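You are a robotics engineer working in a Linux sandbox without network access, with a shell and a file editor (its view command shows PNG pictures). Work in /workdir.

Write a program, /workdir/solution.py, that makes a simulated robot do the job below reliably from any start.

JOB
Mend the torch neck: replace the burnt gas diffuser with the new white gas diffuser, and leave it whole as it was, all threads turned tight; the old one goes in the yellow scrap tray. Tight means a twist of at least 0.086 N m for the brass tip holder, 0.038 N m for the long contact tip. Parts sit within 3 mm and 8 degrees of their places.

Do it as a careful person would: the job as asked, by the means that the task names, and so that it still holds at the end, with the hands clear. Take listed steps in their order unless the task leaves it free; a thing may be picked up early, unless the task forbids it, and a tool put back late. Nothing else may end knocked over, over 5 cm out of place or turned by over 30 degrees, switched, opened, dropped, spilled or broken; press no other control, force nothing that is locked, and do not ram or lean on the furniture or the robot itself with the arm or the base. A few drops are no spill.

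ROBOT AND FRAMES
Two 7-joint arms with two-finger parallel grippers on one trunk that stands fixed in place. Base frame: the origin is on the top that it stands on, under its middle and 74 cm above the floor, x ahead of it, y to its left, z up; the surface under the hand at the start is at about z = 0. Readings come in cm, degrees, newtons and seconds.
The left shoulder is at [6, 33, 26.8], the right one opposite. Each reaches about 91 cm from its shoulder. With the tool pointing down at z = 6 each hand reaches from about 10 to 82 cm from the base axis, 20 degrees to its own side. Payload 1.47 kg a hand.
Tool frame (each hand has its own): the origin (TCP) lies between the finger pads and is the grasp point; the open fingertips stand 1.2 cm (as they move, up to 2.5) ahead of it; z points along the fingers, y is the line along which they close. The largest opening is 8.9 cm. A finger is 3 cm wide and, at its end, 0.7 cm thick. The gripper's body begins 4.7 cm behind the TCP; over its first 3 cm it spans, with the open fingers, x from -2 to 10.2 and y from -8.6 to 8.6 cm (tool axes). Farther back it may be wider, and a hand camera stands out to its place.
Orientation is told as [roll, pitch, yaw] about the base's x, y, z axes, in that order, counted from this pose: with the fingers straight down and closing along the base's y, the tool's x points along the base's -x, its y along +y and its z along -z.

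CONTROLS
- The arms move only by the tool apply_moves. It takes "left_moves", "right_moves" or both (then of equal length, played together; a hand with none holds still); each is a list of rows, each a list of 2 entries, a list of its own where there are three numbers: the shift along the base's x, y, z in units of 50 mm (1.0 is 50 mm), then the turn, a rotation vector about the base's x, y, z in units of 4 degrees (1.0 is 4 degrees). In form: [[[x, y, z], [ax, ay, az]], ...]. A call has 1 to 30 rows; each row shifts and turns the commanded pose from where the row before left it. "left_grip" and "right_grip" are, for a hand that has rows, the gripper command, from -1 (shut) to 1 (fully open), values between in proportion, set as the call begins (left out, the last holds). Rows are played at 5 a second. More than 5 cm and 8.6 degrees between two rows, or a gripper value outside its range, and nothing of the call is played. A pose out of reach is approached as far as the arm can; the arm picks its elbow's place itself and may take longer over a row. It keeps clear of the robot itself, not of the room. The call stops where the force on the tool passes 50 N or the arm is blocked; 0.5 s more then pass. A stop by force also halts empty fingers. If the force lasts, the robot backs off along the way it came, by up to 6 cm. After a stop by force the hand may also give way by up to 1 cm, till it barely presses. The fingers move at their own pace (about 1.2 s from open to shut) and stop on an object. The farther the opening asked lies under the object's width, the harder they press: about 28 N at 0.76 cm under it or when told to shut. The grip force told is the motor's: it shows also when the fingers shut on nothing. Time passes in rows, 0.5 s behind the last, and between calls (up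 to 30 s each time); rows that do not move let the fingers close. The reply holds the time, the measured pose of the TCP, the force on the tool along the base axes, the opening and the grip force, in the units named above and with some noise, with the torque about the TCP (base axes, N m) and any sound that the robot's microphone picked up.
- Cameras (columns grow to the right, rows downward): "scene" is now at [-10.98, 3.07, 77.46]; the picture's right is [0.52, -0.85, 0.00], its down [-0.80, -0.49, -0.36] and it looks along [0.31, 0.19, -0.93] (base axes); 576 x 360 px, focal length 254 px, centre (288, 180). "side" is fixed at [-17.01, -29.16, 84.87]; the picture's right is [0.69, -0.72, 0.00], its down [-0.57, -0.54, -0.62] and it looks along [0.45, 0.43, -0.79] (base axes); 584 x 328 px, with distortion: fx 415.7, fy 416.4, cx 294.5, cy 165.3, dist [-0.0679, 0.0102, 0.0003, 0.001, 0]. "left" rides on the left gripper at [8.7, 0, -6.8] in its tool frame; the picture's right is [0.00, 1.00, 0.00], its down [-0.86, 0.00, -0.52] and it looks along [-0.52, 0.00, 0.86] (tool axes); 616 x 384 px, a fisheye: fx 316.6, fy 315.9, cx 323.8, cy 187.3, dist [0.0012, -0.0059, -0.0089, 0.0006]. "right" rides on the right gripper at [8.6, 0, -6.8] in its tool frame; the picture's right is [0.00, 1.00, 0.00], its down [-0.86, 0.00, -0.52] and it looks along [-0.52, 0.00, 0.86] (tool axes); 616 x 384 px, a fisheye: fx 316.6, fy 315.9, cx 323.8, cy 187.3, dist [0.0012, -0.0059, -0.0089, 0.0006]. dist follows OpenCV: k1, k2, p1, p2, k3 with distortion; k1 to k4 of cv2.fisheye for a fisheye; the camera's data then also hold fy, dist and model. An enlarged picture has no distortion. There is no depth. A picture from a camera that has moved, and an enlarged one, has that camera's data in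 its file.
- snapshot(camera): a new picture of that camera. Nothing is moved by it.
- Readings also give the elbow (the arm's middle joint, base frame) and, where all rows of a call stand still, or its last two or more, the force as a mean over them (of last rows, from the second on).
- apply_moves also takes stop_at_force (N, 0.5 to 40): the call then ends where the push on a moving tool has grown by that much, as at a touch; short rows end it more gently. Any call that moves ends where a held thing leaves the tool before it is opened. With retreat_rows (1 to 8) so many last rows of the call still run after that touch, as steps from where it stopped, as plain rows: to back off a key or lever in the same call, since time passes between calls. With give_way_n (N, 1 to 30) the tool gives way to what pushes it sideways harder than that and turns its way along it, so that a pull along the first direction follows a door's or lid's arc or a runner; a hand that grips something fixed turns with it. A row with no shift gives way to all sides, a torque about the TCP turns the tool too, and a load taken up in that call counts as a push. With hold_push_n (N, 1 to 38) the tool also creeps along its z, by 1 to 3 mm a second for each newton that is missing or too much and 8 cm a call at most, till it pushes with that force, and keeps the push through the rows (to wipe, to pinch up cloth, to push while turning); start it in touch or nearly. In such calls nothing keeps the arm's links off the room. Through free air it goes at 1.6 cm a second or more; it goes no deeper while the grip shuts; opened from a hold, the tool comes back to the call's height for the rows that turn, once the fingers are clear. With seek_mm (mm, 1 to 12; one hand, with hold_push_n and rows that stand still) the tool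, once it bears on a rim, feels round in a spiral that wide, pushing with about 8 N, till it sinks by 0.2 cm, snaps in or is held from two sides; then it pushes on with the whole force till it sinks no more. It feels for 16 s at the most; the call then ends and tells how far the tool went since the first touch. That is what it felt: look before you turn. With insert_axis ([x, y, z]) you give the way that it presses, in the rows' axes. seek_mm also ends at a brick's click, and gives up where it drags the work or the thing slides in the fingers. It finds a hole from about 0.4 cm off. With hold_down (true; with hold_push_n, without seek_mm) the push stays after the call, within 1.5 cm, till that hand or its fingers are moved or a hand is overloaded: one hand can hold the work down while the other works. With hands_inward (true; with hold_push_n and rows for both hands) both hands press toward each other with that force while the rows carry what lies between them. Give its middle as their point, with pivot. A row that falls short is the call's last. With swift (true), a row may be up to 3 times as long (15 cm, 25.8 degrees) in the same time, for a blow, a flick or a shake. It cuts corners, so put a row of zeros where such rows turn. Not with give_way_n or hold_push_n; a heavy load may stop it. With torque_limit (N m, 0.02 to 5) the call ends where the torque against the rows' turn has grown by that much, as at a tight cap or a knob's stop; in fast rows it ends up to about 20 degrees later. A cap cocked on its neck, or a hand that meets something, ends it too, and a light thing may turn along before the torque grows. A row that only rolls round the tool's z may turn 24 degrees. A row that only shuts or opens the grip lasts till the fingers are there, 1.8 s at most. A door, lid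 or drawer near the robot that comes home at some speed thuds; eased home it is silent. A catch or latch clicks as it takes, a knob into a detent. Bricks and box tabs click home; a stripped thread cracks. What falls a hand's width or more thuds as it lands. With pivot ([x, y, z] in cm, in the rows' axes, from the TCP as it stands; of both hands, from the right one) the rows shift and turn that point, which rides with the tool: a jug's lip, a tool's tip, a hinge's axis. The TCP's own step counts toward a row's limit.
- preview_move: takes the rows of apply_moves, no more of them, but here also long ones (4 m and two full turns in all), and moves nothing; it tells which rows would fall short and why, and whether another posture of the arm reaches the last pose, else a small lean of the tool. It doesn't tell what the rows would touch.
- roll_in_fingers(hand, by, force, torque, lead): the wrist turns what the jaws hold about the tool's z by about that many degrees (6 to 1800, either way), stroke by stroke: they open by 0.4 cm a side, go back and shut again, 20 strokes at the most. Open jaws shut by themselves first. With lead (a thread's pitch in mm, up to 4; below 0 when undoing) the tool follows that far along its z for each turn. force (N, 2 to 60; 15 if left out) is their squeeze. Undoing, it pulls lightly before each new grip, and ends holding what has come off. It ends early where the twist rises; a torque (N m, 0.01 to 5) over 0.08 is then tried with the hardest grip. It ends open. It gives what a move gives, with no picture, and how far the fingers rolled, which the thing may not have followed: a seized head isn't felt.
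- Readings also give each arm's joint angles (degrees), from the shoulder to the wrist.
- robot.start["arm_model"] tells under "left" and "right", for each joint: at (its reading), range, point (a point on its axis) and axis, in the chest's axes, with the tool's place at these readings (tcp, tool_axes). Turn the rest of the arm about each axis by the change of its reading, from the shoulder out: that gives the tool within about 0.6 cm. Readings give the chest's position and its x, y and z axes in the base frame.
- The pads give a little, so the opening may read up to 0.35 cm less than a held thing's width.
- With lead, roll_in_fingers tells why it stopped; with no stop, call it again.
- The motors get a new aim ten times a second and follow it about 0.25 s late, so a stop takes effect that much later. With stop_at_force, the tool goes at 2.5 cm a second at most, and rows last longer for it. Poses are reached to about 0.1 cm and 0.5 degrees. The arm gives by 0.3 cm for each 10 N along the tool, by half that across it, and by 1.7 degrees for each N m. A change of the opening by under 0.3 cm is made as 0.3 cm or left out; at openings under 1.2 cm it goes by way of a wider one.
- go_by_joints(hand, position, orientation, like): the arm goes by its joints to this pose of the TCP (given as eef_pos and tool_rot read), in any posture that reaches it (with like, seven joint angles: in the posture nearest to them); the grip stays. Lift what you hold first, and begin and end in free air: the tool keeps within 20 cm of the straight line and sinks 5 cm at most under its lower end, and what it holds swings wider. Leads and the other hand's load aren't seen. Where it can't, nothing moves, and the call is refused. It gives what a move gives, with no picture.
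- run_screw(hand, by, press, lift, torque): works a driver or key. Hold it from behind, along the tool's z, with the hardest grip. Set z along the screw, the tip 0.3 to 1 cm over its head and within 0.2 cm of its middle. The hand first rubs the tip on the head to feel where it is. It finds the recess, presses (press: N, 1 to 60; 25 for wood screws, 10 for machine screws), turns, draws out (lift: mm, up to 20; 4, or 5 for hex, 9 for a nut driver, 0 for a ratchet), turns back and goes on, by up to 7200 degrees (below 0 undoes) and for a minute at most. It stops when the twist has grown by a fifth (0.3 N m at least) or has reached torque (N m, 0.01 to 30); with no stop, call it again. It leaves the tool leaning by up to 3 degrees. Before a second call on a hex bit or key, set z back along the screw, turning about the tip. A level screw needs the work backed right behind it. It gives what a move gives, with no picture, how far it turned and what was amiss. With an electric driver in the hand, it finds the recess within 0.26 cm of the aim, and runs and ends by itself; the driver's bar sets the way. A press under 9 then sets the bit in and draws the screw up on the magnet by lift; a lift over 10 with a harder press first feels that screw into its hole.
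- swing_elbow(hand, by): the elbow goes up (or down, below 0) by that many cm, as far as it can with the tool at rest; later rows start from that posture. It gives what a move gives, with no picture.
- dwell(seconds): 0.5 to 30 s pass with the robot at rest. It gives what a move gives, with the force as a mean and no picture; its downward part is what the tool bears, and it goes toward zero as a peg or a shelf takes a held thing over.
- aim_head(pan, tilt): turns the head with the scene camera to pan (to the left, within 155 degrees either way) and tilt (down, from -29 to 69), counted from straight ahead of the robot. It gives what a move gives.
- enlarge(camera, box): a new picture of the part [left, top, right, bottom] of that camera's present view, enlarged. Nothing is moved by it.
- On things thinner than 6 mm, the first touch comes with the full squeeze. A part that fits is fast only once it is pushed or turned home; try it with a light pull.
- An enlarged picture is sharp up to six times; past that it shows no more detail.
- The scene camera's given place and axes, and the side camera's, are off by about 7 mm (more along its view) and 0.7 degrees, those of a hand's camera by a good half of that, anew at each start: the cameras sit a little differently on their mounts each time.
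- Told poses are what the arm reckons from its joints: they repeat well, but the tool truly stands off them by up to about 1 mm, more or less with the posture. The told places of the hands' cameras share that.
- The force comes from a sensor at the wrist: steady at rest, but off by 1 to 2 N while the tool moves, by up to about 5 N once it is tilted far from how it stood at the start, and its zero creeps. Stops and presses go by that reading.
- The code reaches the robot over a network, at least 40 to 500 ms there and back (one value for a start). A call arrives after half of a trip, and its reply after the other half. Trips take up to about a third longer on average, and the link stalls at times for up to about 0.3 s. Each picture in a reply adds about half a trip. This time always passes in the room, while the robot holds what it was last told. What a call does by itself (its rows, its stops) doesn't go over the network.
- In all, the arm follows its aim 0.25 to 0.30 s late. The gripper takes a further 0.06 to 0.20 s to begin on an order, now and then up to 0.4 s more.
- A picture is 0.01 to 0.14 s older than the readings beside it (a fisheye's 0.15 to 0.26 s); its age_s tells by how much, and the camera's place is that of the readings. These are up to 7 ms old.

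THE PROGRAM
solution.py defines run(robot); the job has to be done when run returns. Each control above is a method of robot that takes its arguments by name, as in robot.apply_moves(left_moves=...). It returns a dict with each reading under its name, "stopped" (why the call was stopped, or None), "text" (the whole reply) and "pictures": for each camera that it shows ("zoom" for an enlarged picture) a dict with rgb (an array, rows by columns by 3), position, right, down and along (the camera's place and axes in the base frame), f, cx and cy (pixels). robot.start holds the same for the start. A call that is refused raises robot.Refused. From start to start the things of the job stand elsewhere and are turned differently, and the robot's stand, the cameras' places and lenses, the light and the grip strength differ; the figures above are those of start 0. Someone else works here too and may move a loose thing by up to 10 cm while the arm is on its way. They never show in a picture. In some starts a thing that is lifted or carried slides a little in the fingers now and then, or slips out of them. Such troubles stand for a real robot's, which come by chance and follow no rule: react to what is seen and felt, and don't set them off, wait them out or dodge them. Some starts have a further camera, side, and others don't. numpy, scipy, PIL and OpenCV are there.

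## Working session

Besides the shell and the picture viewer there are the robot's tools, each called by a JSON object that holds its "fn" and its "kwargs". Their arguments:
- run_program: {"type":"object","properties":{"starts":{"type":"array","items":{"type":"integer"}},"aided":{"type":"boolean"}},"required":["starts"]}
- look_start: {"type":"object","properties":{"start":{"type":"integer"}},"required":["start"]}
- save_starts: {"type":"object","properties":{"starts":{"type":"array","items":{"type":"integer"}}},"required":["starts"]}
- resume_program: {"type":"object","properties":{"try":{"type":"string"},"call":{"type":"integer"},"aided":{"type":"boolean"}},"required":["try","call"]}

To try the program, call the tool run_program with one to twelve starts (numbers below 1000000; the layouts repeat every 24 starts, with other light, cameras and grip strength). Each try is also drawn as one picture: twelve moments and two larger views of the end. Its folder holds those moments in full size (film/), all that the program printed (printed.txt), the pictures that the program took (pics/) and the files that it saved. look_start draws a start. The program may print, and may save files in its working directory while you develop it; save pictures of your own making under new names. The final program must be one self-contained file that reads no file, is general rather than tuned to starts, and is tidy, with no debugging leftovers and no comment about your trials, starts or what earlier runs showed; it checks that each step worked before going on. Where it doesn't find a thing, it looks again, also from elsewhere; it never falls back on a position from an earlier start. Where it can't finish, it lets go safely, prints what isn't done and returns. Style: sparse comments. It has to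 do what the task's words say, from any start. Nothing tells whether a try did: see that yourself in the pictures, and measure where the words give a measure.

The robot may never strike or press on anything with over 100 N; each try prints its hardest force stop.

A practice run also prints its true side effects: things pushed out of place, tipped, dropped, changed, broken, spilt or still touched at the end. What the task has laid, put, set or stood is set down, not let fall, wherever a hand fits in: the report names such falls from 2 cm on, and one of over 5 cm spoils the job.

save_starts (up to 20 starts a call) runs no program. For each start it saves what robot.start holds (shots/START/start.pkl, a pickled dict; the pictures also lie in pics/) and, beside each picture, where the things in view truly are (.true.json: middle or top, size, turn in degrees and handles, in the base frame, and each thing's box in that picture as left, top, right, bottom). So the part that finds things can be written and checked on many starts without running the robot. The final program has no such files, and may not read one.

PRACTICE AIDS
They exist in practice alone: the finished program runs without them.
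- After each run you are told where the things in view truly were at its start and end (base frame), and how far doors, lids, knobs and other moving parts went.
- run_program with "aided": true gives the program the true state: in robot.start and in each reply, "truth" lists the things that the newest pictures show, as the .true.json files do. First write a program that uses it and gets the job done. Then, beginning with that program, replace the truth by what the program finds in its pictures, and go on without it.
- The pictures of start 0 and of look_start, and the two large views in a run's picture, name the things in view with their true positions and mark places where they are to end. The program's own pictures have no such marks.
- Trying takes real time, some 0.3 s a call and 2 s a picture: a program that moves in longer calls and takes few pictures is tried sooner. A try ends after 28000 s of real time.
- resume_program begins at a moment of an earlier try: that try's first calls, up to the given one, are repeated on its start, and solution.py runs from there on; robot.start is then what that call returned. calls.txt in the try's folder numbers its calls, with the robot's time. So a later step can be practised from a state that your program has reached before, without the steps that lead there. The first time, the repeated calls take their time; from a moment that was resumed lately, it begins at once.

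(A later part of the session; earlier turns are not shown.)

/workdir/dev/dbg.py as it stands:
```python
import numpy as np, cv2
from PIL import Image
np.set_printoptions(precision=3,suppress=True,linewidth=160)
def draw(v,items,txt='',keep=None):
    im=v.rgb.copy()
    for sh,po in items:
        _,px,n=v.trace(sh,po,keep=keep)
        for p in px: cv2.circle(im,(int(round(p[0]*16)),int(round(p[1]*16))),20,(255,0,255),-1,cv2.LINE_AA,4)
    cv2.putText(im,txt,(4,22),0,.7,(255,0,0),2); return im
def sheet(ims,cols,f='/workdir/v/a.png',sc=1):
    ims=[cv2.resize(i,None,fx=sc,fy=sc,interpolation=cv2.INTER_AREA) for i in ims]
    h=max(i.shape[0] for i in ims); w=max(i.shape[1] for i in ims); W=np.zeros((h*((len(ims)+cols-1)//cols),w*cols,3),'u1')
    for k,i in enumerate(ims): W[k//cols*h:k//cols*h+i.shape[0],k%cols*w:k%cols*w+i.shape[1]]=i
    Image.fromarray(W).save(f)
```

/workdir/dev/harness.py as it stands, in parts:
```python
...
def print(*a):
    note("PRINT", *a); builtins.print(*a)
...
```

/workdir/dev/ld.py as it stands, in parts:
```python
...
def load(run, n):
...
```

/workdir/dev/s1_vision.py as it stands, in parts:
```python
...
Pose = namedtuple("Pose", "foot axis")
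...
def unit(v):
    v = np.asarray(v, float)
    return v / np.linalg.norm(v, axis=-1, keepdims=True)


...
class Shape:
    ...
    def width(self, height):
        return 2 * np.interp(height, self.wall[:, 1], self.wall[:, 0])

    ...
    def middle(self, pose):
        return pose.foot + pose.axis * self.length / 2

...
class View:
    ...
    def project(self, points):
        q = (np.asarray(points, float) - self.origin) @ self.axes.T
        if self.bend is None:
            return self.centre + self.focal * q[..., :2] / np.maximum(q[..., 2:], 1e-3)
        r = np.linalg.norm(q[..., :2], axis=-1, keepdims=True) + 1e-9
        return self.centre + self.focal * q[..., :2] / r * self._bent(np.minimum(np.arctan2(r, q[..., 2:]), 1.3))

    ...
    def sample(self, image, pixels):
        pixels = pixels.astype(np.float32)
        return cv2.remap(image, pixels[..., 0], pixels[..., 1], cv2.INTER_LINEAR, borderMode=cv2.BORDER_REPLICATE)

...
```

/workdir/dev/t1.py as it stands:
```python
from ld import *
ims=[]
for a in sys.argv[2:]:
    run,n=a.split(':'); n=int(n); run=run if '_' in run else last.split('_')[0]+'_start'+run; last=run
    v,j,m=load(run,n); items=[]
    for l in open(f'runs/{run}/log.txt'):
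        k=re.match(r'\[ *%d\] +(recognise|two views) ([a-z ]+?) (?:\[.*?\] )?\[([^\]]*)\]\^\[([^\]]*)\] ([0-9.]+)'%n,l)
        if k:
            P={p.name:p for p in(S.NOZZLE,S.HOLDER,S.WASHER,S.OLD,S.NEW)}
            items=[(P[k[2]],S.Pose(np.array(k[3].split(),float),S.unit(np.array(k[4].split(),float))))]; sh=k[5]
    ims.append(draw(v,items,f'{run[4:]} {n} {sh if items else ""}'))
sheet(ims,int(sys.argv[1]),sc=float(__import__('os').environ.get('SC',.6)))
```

View /workdir/v/a.png

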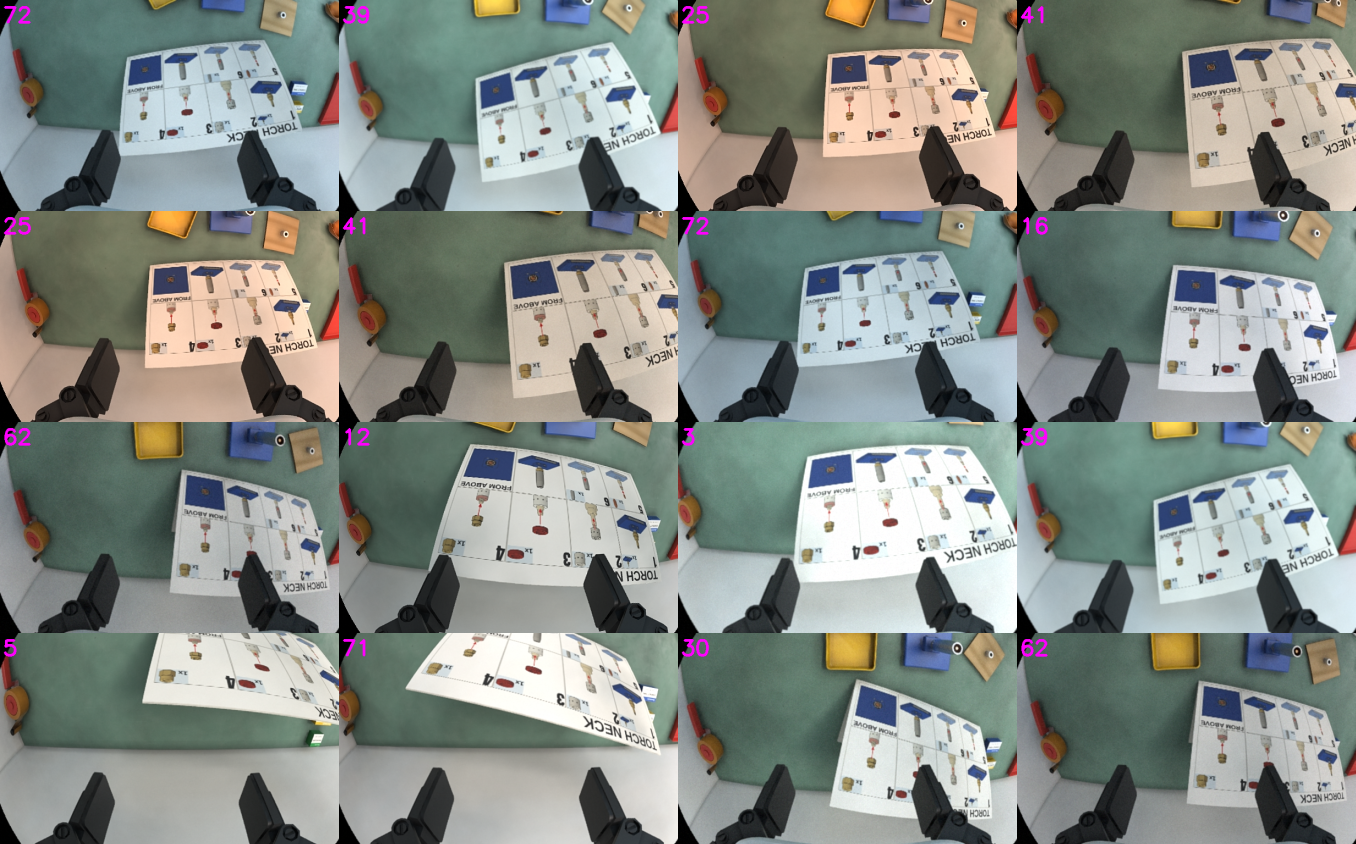

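```bash
cd /workdir && cat > dev/t3.py <<'E'
from ld import *
import cv2
def peaks(rgb):
    light=np.log(cv2.GaussianBlur(rgb.astype(np.float32),(0,0),1)+4); t=(light[...,[0,2,1]]-light[...,1:2]*np.float32([1,1,0])).reshape(-1,3)
    t=t[t[:,2]>4.2]
    H,xe,ye=np.histogram2d(t[:,0],t[:,1],bins=[np.arange(-1,1,.02)]*2); H=cv2.GaussianBlur(H,(0,0),1)
    i,j=np.unravel_index(H.argmax(),H.shape); sel=(abs(t[:,0]-xe[i]-.01)<.04)&(abs(t[:,1]-ye[j]-.01)<.04)
    return np.r_[np.median(t[sel],0),sel.mean()]
for run in sys.argv[1:]:
    fs = sorted((f for f in glob.glob(f'/workdir/runs/{run}/pics/*.png') if '/000_' not in f), key=lambda f: int(f.split('/')[-1].split('_')[0]))
    print(run)
    for n,f in enumerate(fs[:34]): print(n+1,f.split('/')[-1],peaks(np.array(Image.open(f).convert('RGB'))).round(2))
E
python3 dev/t3.py 026_start25 026_start43; ls runs | tail -30 | tr '\n' ' '
```

```text
026_start25
1 005_right.png [-0.03 -0.23  4.6   0.6 ]
2 008_right.png [-0.02 -0.22  4.66  0.48]
3 010_right.png [-0.02 -0.22  4.81  0.47]
4 013_right.png [-0.01 -0.22  4.85  0.55]
5 016_right.png [-0.03 -0.22  4.75  0.57]
6 018_right.png [-0.03 -0.22  4.71  0.48]
7 021_right.png [-0.01 -0.22  4.84  0.54]
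8 023_right.png [-0.01 -0.22  4.83  0.58]
9 026_right.png [-0.03 -0.22  4.67  0.56]
10 028_right.png [-0.03 -0.22  4.73  0.56]
026_start43
1 005_right.png [-0.24 -0.11  4.66  0.54]
2 008_right.png [-0.23 -0.11  4.52  0.46]
3 010_right.png [-0.23 -0.11  4.69  0.53]
4 013_right.png [-0.23 -0.11  4.83  0.51]
5 016_zoom.png [-0.21 -0.1   5.26  0.42]
6 020_zoom.png [-0.24 -0.11  4.94  0.59]
7 023_zoom.png [-0.2  -0.1   5.06  0.52]
8 027_zoom.png [-0.04 -0.03  5.41  0.27]
9 030_zoom.png [-0.24 -0.12  4.86  0.55]
10 034_zoom.png [-0.22 -0.1   5.18  0.66]
11 037_zoom.png [-0.21 -0.1   5.15  0.52]
12 041_zoom.png [-0.23 -0.11  5.01  0.48]
13 044_zoom.png [-0.24 -0.12  4.87  0.36]
14 060_zoom.png [-0.23 -0.11  5.    0.8 ]
15 066_zoom.png [-0.23 -0.11  5.    0.94]
16 070_zoom.png [-0.23 -0.11  5.1   0.46]
17 081_zoom.png [-0.23 -0.11  5.01  0.42]
18 095_zoom.png [-0.23 -0.1   4.97  0.71]
19 101_zoom.png [-0.24 -0.11  4.99  0.9 ]
20 104_zoom.png [-0.23 -0.11  5.07  0.42]
21 119_zoom.png [-0.22 -0.1   4.97  0.94]
22 125_zoom.png [-0.23 -0.11  4.92  0.91]
23 128_zoom.png [-0.23 -0.11  5.26  0.34]
24 144_zoom.png [ 0.11 -0.11  4.35  0.21]
25 152_right.png [-0.23 -0.11  4.69  0.44]
26 155_zoom.png [ 0.09 -0.11  4.27  0.03]
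27 159_zoom.png [ 0.15 -0.35  5.01  0.71]
28 162_zoom.png [ 0.14 -0.33  5.18  0.6 ]
29 172_zoom.png [ 0.15 -0.34  4.82  0.43]
30 178_zoom.png [-0.05 -0.02  4.87  0.45]
31 179_zoom.png [-0.35  0.49  4.86  0.37]
32 192_zoom.png [-0.23 -0.11  4.98  0.35]
33 195_zoom.png [-0.23 -0.11  4.98  0.87]
34 198_zoom.png [-0.22 -0.11  4.94  0.9 ]
016_start13 016_start17 016_start2 016_start21 016_start22 016_start23 016_start3 016_start5 016_start7 017_start1 017_start23 018_start23 019_start23 020_start1 021_start1 022_start1 023_start1 024_start1 025_start0 025_start10 025_start15 025_start2 025_start23 025_start5 026_start25 026_start27 026_start30 026_start36 026_start43 026_start46 
```

```bash
cd /workdir && for r in 27 30 36 46; do echo "--- $r"; grep -a "recognise nozzle\|two views nozzle\|INJECT\|PRINT" runs/026_start$r/log.txt | sed 's/  */ /g' | cut -c1-130 | head -14; done; cat dev/dbg.py; python3 - <<'E'
import json
d=json.load(open('shots/0/pics/000_right.true.json')); print(d if not isinstance(d,list) else d[:2])
E
```

```text
--- 27
[ 13] PRINT Trying again: the nozzle slipped out of the fingers.
[ 15] recognise nozzle [ 33.119 -26.421 1. ] [ 30.43 -25.97 0.93]^[ 0.25 -0.96 0.12] 0.47
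[ 16] recognise nozzle [24.726 13.668 1. ] [31.39 15.34 2.97]^[-1. -0.06 -0.03] 0.33
[ 17] recognise nozzle [ 35.996 -68.086 1. ] [ 35.15 -64.76 0. ]^[0. 0. 1.] 0.00
[ 18] recognise nozzle [ 31.444 -29.812 1.391] [ 30.39 -28.42 0. ]^[0. 0. 1.] 0.00
[ 20] recognise nozzle [ 33.276 -26.64 1. ] [ 36.96 -25.26 1.36]^[-0.97 -0.24 -0.02] 0.54
[ 21] recognise nozzle [ 33.082 -26.225 1.288] [ 36.96 -25.26 1.27]^[-0.97 -0.23 -0.03] 0.72
[ 22] two views nozzle [ 36.92 -25.35 1.26]^[-0.98 -0.2 0. ] 0.72
[ 26] recognise nozzle [ 37.677 -26.135 1.238] [ 38.99 -22.22 1.18]^[-0.28 -0.96 -0.03] 0.33
[ 28] recognise nozzle [ 37.834 -26.146 1. ] [ 38.76 -22.33 1.2 ]^[-0.27 -0.96 0.04] 0.45
[ 29] recognise nozzle [24.659 13.976 1. ] [31.39 15.23 2.94]^[-1. -0.06 -0.03] 0.37
[ 30] recognise nozzle [ 23.293 -68.416 1. ] [ 23.37 -65.07 0. ]^[0. 0. 1.] 0.00
[ 31] recognise nozzle [ 37.685 -26.178 1.353] [ 38.87 -22.41 1.16]^[-0.28 -0.96 0.02] 0.38
[ 33] recognise nozzle [ 37.996 -26.542 1. ] [ 38.8 -22.23 1.28]^[-0.26 -0.97 -0.01] 0.43
--- 30
[ 13] INJECTED DROP nozzle [34.99, -24.18, 14.61] 0.00
[ 13] PRINT Trying again: the nozzle slipped out of the fingers.
[ 15] recognise nozzle [ 38.895 -22.083 1. ] [ 34.92 -21.63 1.5 ]^[ 0.99 -0.11 -0.01] 0.72
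[ 16] recognise nozzle [ 38.894 -22.074 1.474] [ 34.94 -21.7 1.31]^[ 0.99 -0.11 0. ] 0.60
[ 17] two views nozzle [ 34.96 -21.69 1.29]^[ 0.99 -0.11 0. ] 0.59
[ 17] PRINT Trying again: found no way to take the nozzle.
[ 18] recognise nozzle [ 38.938 -22.135 1.291] [ 35. -21.68 1.31]^[ 0.99 -0.11 0. ] 0.64
[ 19] two views nozzle [ 34.98 -21.7 1.35]^[ 0.99 -0.11 0. ] 0.73
[ 19] PRINT Trying again: found no way to take the nozzle.
[ 20] recognise nozzle [ 38.951 -22.152 1.347] [ 34.93 -21.7 1.44]^[ 0.99 -0.11 -0.01] 0.69
[ 21] two views nozzle [ 34.98 -21.72 1.27]^[ 0.99 -0.11 0.01] 0.52
[ 21] PRINT Trying again: found no way to take the nozzle.
[ 22] recognise nozzle [ 38.953 -22.161 1.3 ] [ 34.99 -21.7 1.32]^[ 0.99 -0.11 0.01] 0.61
[ 23] two views nozzle [ 34.99 -21.69 1.39]^[ 0.99 -0.11 -0.01] 0.67
--- 36
[ 13] INJECTED DROP nozzle [27.71, -5.96, 17.21] 0.00
[ 13] PRINT Trying again: the nozzle slipped out of the fingers.
[ 15] recognise nozzle [28.125 -7.593 1. ] [28.36 -3.06 1.9 ]^[ 0.24 -0.97 0.01] 0.54
[ 16] recognise nozzle [26.896 5.393 1. ] [24.46 1.04 2.96]^[0. 1. 0.02] 0.33
[ 17] recognise nozzle [ 21.481 -19.072 1. ] [ 24.19 -19.17 1.24]^[-0.92 0.39 0.05] 0.33
[ 18] recognise nozzle [29.335 -6.936 1.96 ] [ 31.16 -10.52 1.59]^[-0.36 0.93 -0.05] 0.38
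[ 20] recognise nozzle [27.147 -7.644 1. ] [22.62 -9.22 1.61]^[ 0.93 -0.38 -0.03] 0.37
[ 21] recognise nozzle [ 21.375 -18.989 1. ] [ 27.03 -19.65 1.7 ]^[-0.92 0.38 -0.04] 0.50
[ 22] recognise nozzle [24.746 9.719 1. ] [23.9 1.66 1.38]^[ 0.12 0.99 -0.01] 0.33
[ 23] recognise nozzle [ 23.341 -18.118 1.527] [ 25.01 -19.95 1.83]^[0.37 0.93 0.01] 0.32
[ 25] recognise nozzle [27.573 -5.228 1. ] [26.62 -1.49 1.63]^[-1. -0. -0.02] 0.59
[ 26] recognise nozzle [ 21.637 -19.575 1. ] [ 24.18 -19.5 1.36]^[-0.92 0.39 0.01] 0.35
[ 27] recognise nozzle [29.984 35.527 1. ] [29.08 34. 0. ]^[0. 0. 1.] 0.00
[ 28] recognise nozzle [47.844 47.303 1. ] [45.63 44.91 0. ]^[0. 0. 1.] 0.00
--- 46
[ 13] INJECTED DROP nozzle [27.29, -16.46, 13.13] 0.00
[ 13] PRINT Trying again: the nozzle slipped out of the fingers.
[ 15] recognise nozzle [ 24.807 -21.164 1. ] [ 25.86 -14.71 1.27]^[ 0.11 -0.99 0.01] 0.47
[ 16] recognise nozzle [24.393 -2.655 1. ] [24.37 -4.83 1.5 ]^[0. 0. 1.] 0.00
[ 17] recognise nozzle [ 23.775 -33.82 1. ] [ 29.33 -32.7 1.9 ]^[-0.99 -0.11 -0. ] 0.31
[ 18] recognise nozzle [ 70.822 -16.946 1. ] [ 67.44 -17.36 0. ]^[0. 0. 1.] 0.00
[ 19] recognise nozzle [ 26.288 -18.689 1.302] [ 25.16 -17.11 0. ]^[0. 0. 1.] 0.00
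[ 21] recognise nozzle [ 25.197 -20.613 1. ] [ 25.57 -24.34 1.32]^[-1. -0.09 0.02] 0.41
[ 22] recognise nozzle [26.493 -7.627 1. ] [28.66 -9.12 2.65]^[-0.01 1. 0.03] 0.38
[ 23] recognise nozzle [ 24.122 -34.023 1. ] [ 26.58 -31.44 1.3 ]^[-0.99 -0.11 0.03] 0.61
[ 24] recognise nozzle [ 22.602 -31.87 1.414] [ 19.76 -34.54 2.05]^[-0.11 0.99 -0.04] 0.34
[ 26] recognise nozzle [ 23.677 -22.879 1. ] [ 28.27 -24.63 1.61]^[-1. -0. 0.02] 0.32
[ 27] recognise nozzle [ 23.764 -33.997 1. ] [ 21.42 -33.11 1.74]^[ 0.99 0.11 -0.07] 0.55
[ 28] recognise nozzle [ 25.386 -32.667 1.451] [ 27.39 -28.98 0.4 ]^[0. 0. 1.] 0.00
import numpy as np, cv2
from PIL import Image
np.set_printoptions(precision=3,suppress=True,linewidth=160)
def draw(v,items,txt='',keep=None):
    im=v.rgb.copy()
    for sh,po in items:
        _,px,n=v.trace(sh,po,keep=keep)
        for p in px: cv2.circle(im,(int(round(p[0]*16)),int(round(p[1]*16))),20,(255,0,255),-1,cv2.LINE_AA,4)
    cv2.putText(im,txt,(4,22),0,.7,(255,0,0),2); return im
def sheet(ims,cols,f='/workdir/v/a.png',sc=1):
    ims=[cv2.resize(i,None,fx=sc,fy=sc,interpolation=cv2.INTER_AREA) for i in ims]
    h=max(i.shape[0] for i in ims); w=max(i.shape[1] for i in ims); W=np.zeros((h*((len(ims)+cols-1)//cols),w*cols,3),'u1')
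    for k,i in enumerate(ims): W[k//cols*h:k//cols*h+i.shape[0],k%cols*w:k%cols*w+i.shape[1]]=i
    Image.fromarray(W).save(f)
{'time_s': 0.0, 'things': [{'name': 'white gas diffuser', 'centre': [29.0, 26.3, 1.9], 'size': [2.0, 2.0, 2.0], 'yaw': -94.0, 'tilt': 0, 'foot_top_z': [0.9, 2.9], 'box': [504, -32, 531, -8]}, {'name': 'long contact tip', 'centre': [24.5, 8.0, 12.9], 'size': [1.0, 1.0, 2.9], 'yaw': -90.0, 'tilt': 0, 'foot_top_z': [11.4, 14.3], 'box': [406, -115, 421, -104]}, {'name': 'push-on nozzle', 'centre': [24.5, 8.0, 10.5], 'size': [2.8, 2.8, 8.0], 'yaw': -90.0, 'tilt': 0, 'foot_top_z': [6.5, 14.5], 'box': [376, -127, 442, -71]}, {'name': 'scrap tray', 'top': [23.8, -7.9, 0.4], 'size': [10.4, 10.4], 'yaw': -64.0}, {'name': 'leaflet', 'centre': [50.6, 2.8, 12.8], 'size': [42.0, 18.8, 25.7], 'yaw': -81.0, 'tilt': 0, 'foot_top_z': [0.0, 25.7], 'box': [137, 39, 581, 297]}, {'name': 'orange spatter blanket', 'centre': [24.4, 58.9, 2.3], 'corners': [[15.9, 59.2, 1.6], [19.7, 45.6, 2.7], [38.1, 63.9, 1.4], [31.9, 74.5, 0.6]], 'top_z': 7.5, 'own_corners': [[22.6, 60.0, 0.1], [19.7, 45.6, 2.7], [24.0, 57.9, 6.7], [31.9, 74.5, 0.6]], 'lies_open': 0.24, 'box': [583, -59, 665, 96]}, {'name': 'blanket weight', 'centre': [25.1, 79.3, 2.3], 'size': [4.0, 4.0, 4.6], 'yaw': -90.0, 'tilt': 0, 'foot_top_z': [0.0, 4.6]}, {'name': 'blanket weight', 'centre': [17.8, 78.5, 2.3], 'size': [4.0, 4.0, 4.6], 'yaw': -90.0, 'tilt': 0, 'foot_top_z': [0.0, 4.6]}, {'name': 'blanket weight', 'centre': [32.3, 78.5, 2.3], 'size': [4.0, 4.0, 4.6], 'yaw': -90.0, 'tilt': 0, 'foot_top_z': [0.0, 4.6]}, {'name': 'blanket weight', 'centre': [10.6, 79.3, 2.3], 'size': [4.0, 4.0, 4.6], 'yaw': -90.0, 'tilt': 0, 'foot_top_z': [0.0, 4.6]}, {'name': 'torch neck stand', 'centre': [24.5, 8.0, 5.6], 'size': [12.0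, 12.0, 11.1], 'yaw': -90.0, 'tilt': 0, 'foot_top_z': [0.0, 11.1], 'box': [335, -119, 460, -22]}, {'name': 'yellow scrap tray', 'centre': [23.8, -7.9, 1.4], 'size': [11.0, 11.0, 2.8], 'yaw': -64.0, 'tilt': 0, 'foot_top_z': [0.0, 2.8], 'box': [177, -133, 316, -19]}, {'name': 'weight rack', 'centre': [21.5, 87.5, 0.9], 'size': [6.4, 23.6, 1.7], 'yaw': -90.0, 'tilt': 0, 'foot_top_z': [0.0, 1.7]}]}
```

```bash
cd /workdir && SC=0.55 python3 dev/t1.py 6 026_start27:15 27:20 27:21 27:26 27:28 27:31 30:15 30:16 30:18 36:15 36:17 36:21 36:23 46:15 46:19 46:21 46:23 46:26
```

```text
(no output)
```

View /workdir/v/a.png

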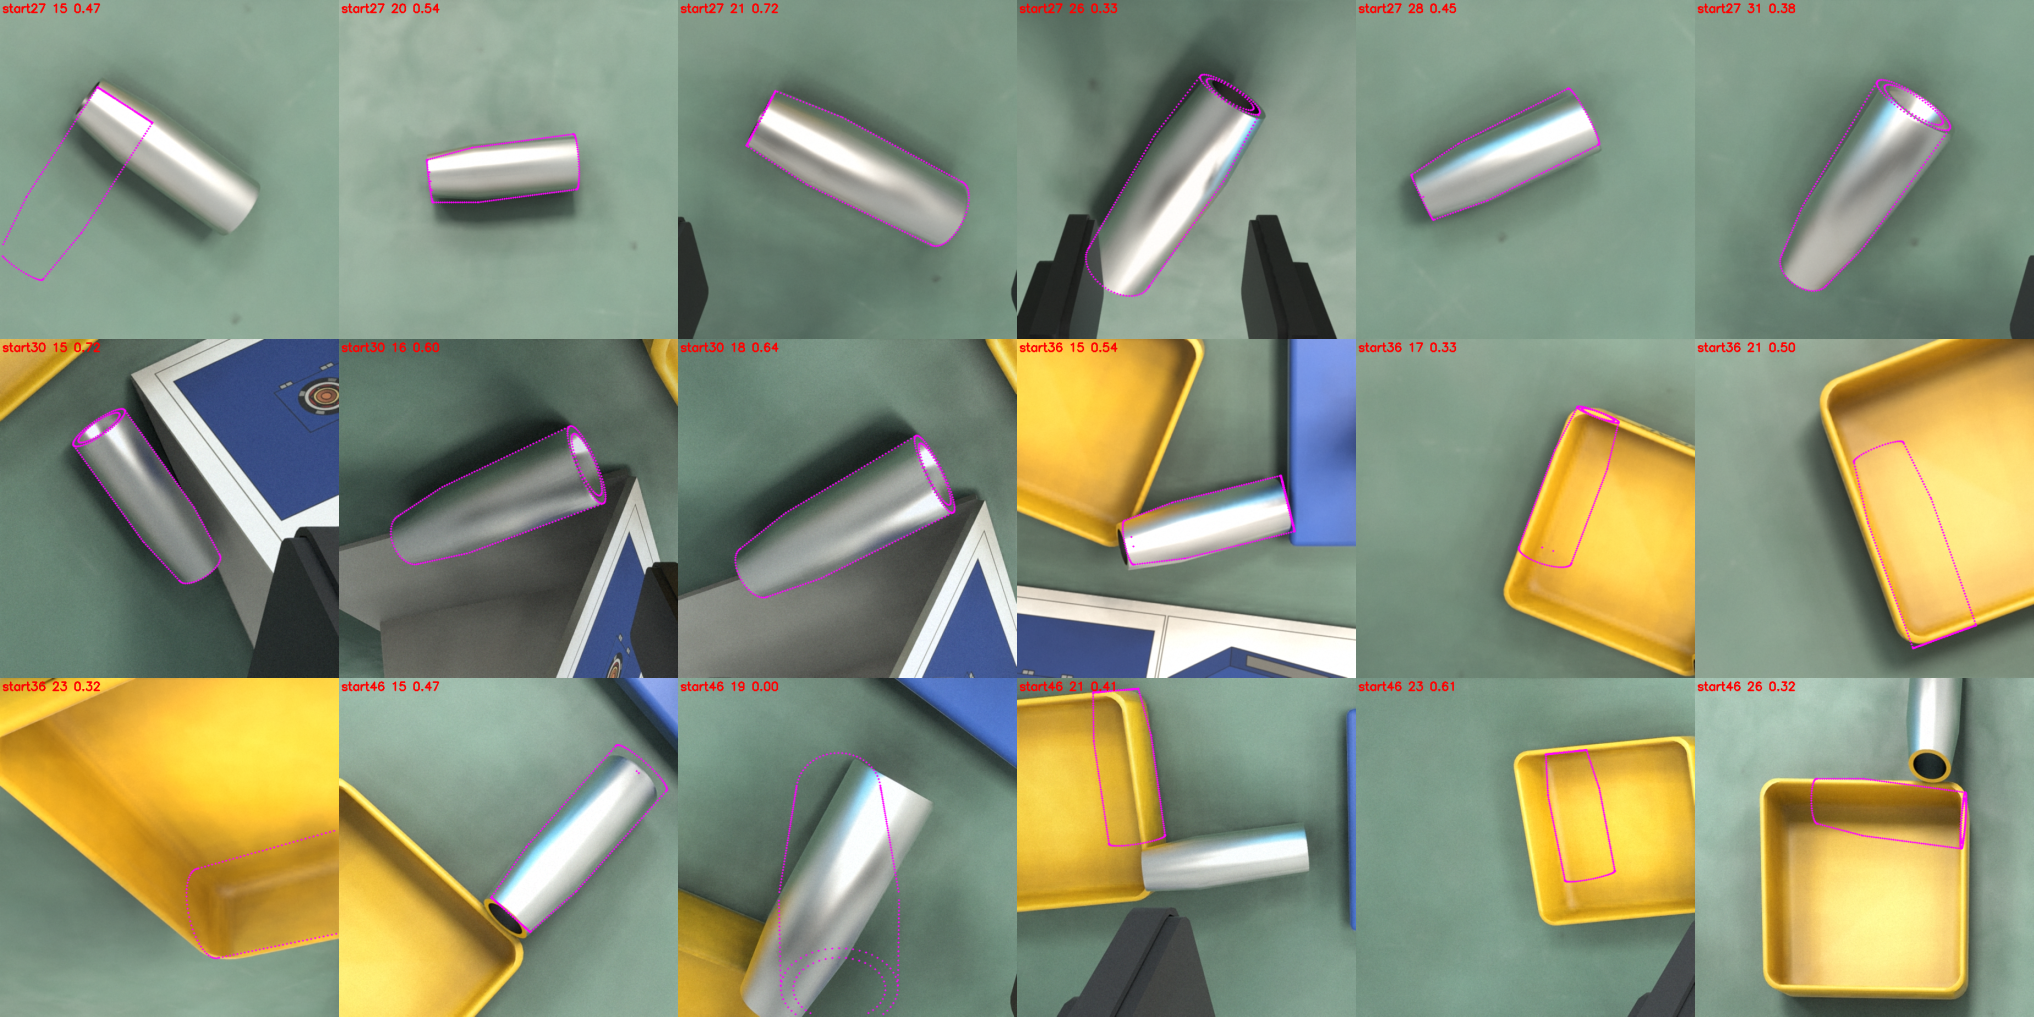

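```bash
cd /workdir && cat > dev/t4.py <<'E'
from ld import *
import cv2, collections
P={p.name:p for p in(S.NOZZLE,S.HOLDER,S.WASHER,S.OLD,S.NEW)}
def raw(rgb):
    light=np.log(cv2.GaussianBlur(rgb.astype(np.float32),(0,0),1)+4); return light[...,[0,2,1]]-light[...,1:2]*np.float32([1,1,0])
def mode(rgb):
    t=raw(rgb).reshape(-1,3); H,xe,ye=np.histogram2d(t[:,0],t[:,1],bins=[np.arange(-1,1,.02)]*2); H=cv2.GaussianBlur(H,(0,0),1)
    i,j=np.unravel_index(H.argmax(),H.shape); sel=(abs(t[:,0]-xe[i]-.01)<.04)&(abs(t[:,1]-ye[j]-.01)<.04); return np.median(t[sel],0)*(1,1,0)
def skin(sh,pose,eye):
    sight=S.unit(eye-sh.middle(pose)); up=sight@pose.axis; out=S.unit(sight-up*pose.axis); side=np.cross(pose.axis,out)
    t,h=[a.reshape(-1,1) for a in np.meshgrid(np.linspace(-.6,.6,5),np.linspace(.1,.9,9)*sh.length)]
    wall=pose.foot+h*pose.axis+sh.width(h)/2*(np.cos(t)*out+np.sin(t)*side)
    h=sh.length*(up>0); r=(sh.width(h)/2+max(0,np.interp(h,sh.bore[:,1],sh.bore[:,0])))/2; t=np.linspace(0,2*np.pi,24,endpoint=False)[:,None]
    return wall,pose.foot+h*pose.axis+r*(np.cos(t)*out+np.sin(t)*side),up
D=collections.defaultdict(list)
for run in sorted(glob.glob('runs/02[56]_*')):
    run=run[5:]
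    if run=='026_start25': continue
    cast=mode(load(run,1)[0].rgb)
    for l in open(f'runs/{run}/log.txt'):
        k=re.match(r'\[ *(\d+)\] +(inspect|two views) ([a-z ]+?) \[([^\]]*)\](?:\^\[([^\]]*)\])? ([0-9.]+)',l)
        if k and float(k[6])>.55:
            v,j,m=load(run,int(k[1])); po=S.Pose(np.array(k[4].split(),float),S.unit(np.array((k[5] or '0 0 1').split(),float)))
            w,e,up=skin(P[k[3]],po,v.origin); T=raw(v.rgb)-cast.astype(np.float32)
            for nm,pts in(('wall',w),('end',e)):
                if nm=='end' and abs(up)<.5: continue
                D[k[3],'stand' if abs(po.axis[2])>.7 else 'lie',nm].append(v.sample(T,v.project(pts)[None])[0])
for k in sorted(D):
    a=np.vstack(D[k]); a=np.c_[a,a[:,0]-a[:,1]]; print(k,len(D[k]),*[np.percentile(a[:,c],[5,25,50,75,95]).round(2) for c in range(4)])
E
python3 dev/t4.py
```

```text
('burnt diffuser', 'stand', 'end') 7 [0.33 0.35 0.36 0.37 0.38] [-0.03 -0.02 -0.01 -0.    0.01] [4.26 4.44 4.57 4.61 4.72] [0.32 0.35 0.37 0.38 0.4 ]
('burnt diffuser', 'stand', 'wall') 7 [0.36 0.38 0.4  0.43 0.47] [-0.2  -0.12 -0.07 -0.05 -0.02] [3.73 4.06 4.16 4.24 4.39] [0.39 0.43 0.47 0.54 0.67]
('new diffuser', 'stand', 'end') 7 [0.21 0.21 0.21 0.22 0.22] [0.08 0.08 0.09 0.1  0.11] [5.43 5.48 5.52 5.54 5.56] [0.1  0.12 0.13 0.14 0.14]
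('new diffuser', 'stand', 'wall') 7 [0.23 0.25 0.26 0.28 0.3 ] [-0.03  0.    0.02  0.04  0.05] [4.92 5.16 5.24 5.31 5.39] [0.18 0.21 0.24 0.27 0.32]
('nozzle', 'lie', 'end') 2 [-0.02  0.    0.03  0.11  0.21] [-0.05 -0.04 -0.02 -0.    0.04] [4.35 4.42 4.6  4.7  4.76] [0.02 0.04 0.06 0.1  0.19]
('nozzle', 'lie', 'wall') 8 [0.11 0.19 0.2  0.21 0.22] [0.03 0.07 0.08 0.09 0.13] [4.43 4.78 5.02 5.16 5.45] [0.03 0.1  0.12 0.13 0.15]
('nozzle', 'stand', 'end') 15 [0.2  0.21 0.21 0.21 0.21] [0.08 0.08 0.08 0.08 0.09] [5.06 5.12 5.17 5.22 5.42] [0.11 0.12 0.13 0.13 0.13]
('nozzle', 'stand', 'wall') 15 [-0.02 -0.01 -0.    0.01  0.03] [-0.04 -0.04 -0.03 -0.03 -0.02] [4.59 4.72 4.77 4.81 4.87] [0.01 0.02 0.03 0.04 0.06]
('tip holder', 'stand', 'end') 15 [0.67 0.67 0.67 0.68 0.68] [-0.34 -0.33 -0.33 -0.32 -0.32] [4.65 4.71 4.75 4.77 4.82] [0.99 1.   1.   1.01 1.02]
('tip holder', 'stand', 'wall') 15 [0.12 0.17 0.49 0.53 0.71] [-0.62 -0.44 -0.42 -0.4  -0.36] [4.22 4.3  4.46 4.75 5.01] [0.51 0.59 0.9  0.95 1.32]
('washer', 'stand', 'end') 16 [1.14 1.19 1.21 1.22 1.23] [-0.14 -0.13 -0.11 -0.1  -0.07] [4.07 4.2  4.26 4.32 4.38] [1.22 1.29 1.32 1.35 1.37]
('washer', 'stand', 'wall') 16 [0.79 1.02 1.1  1.14 1.16] [-0.11 -0.09 -0.07 -0.05 -0.03] [3.62 3.81 3.92 4.02 4.16] [0.82 1.07 1.18 1.23 1.26]
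```

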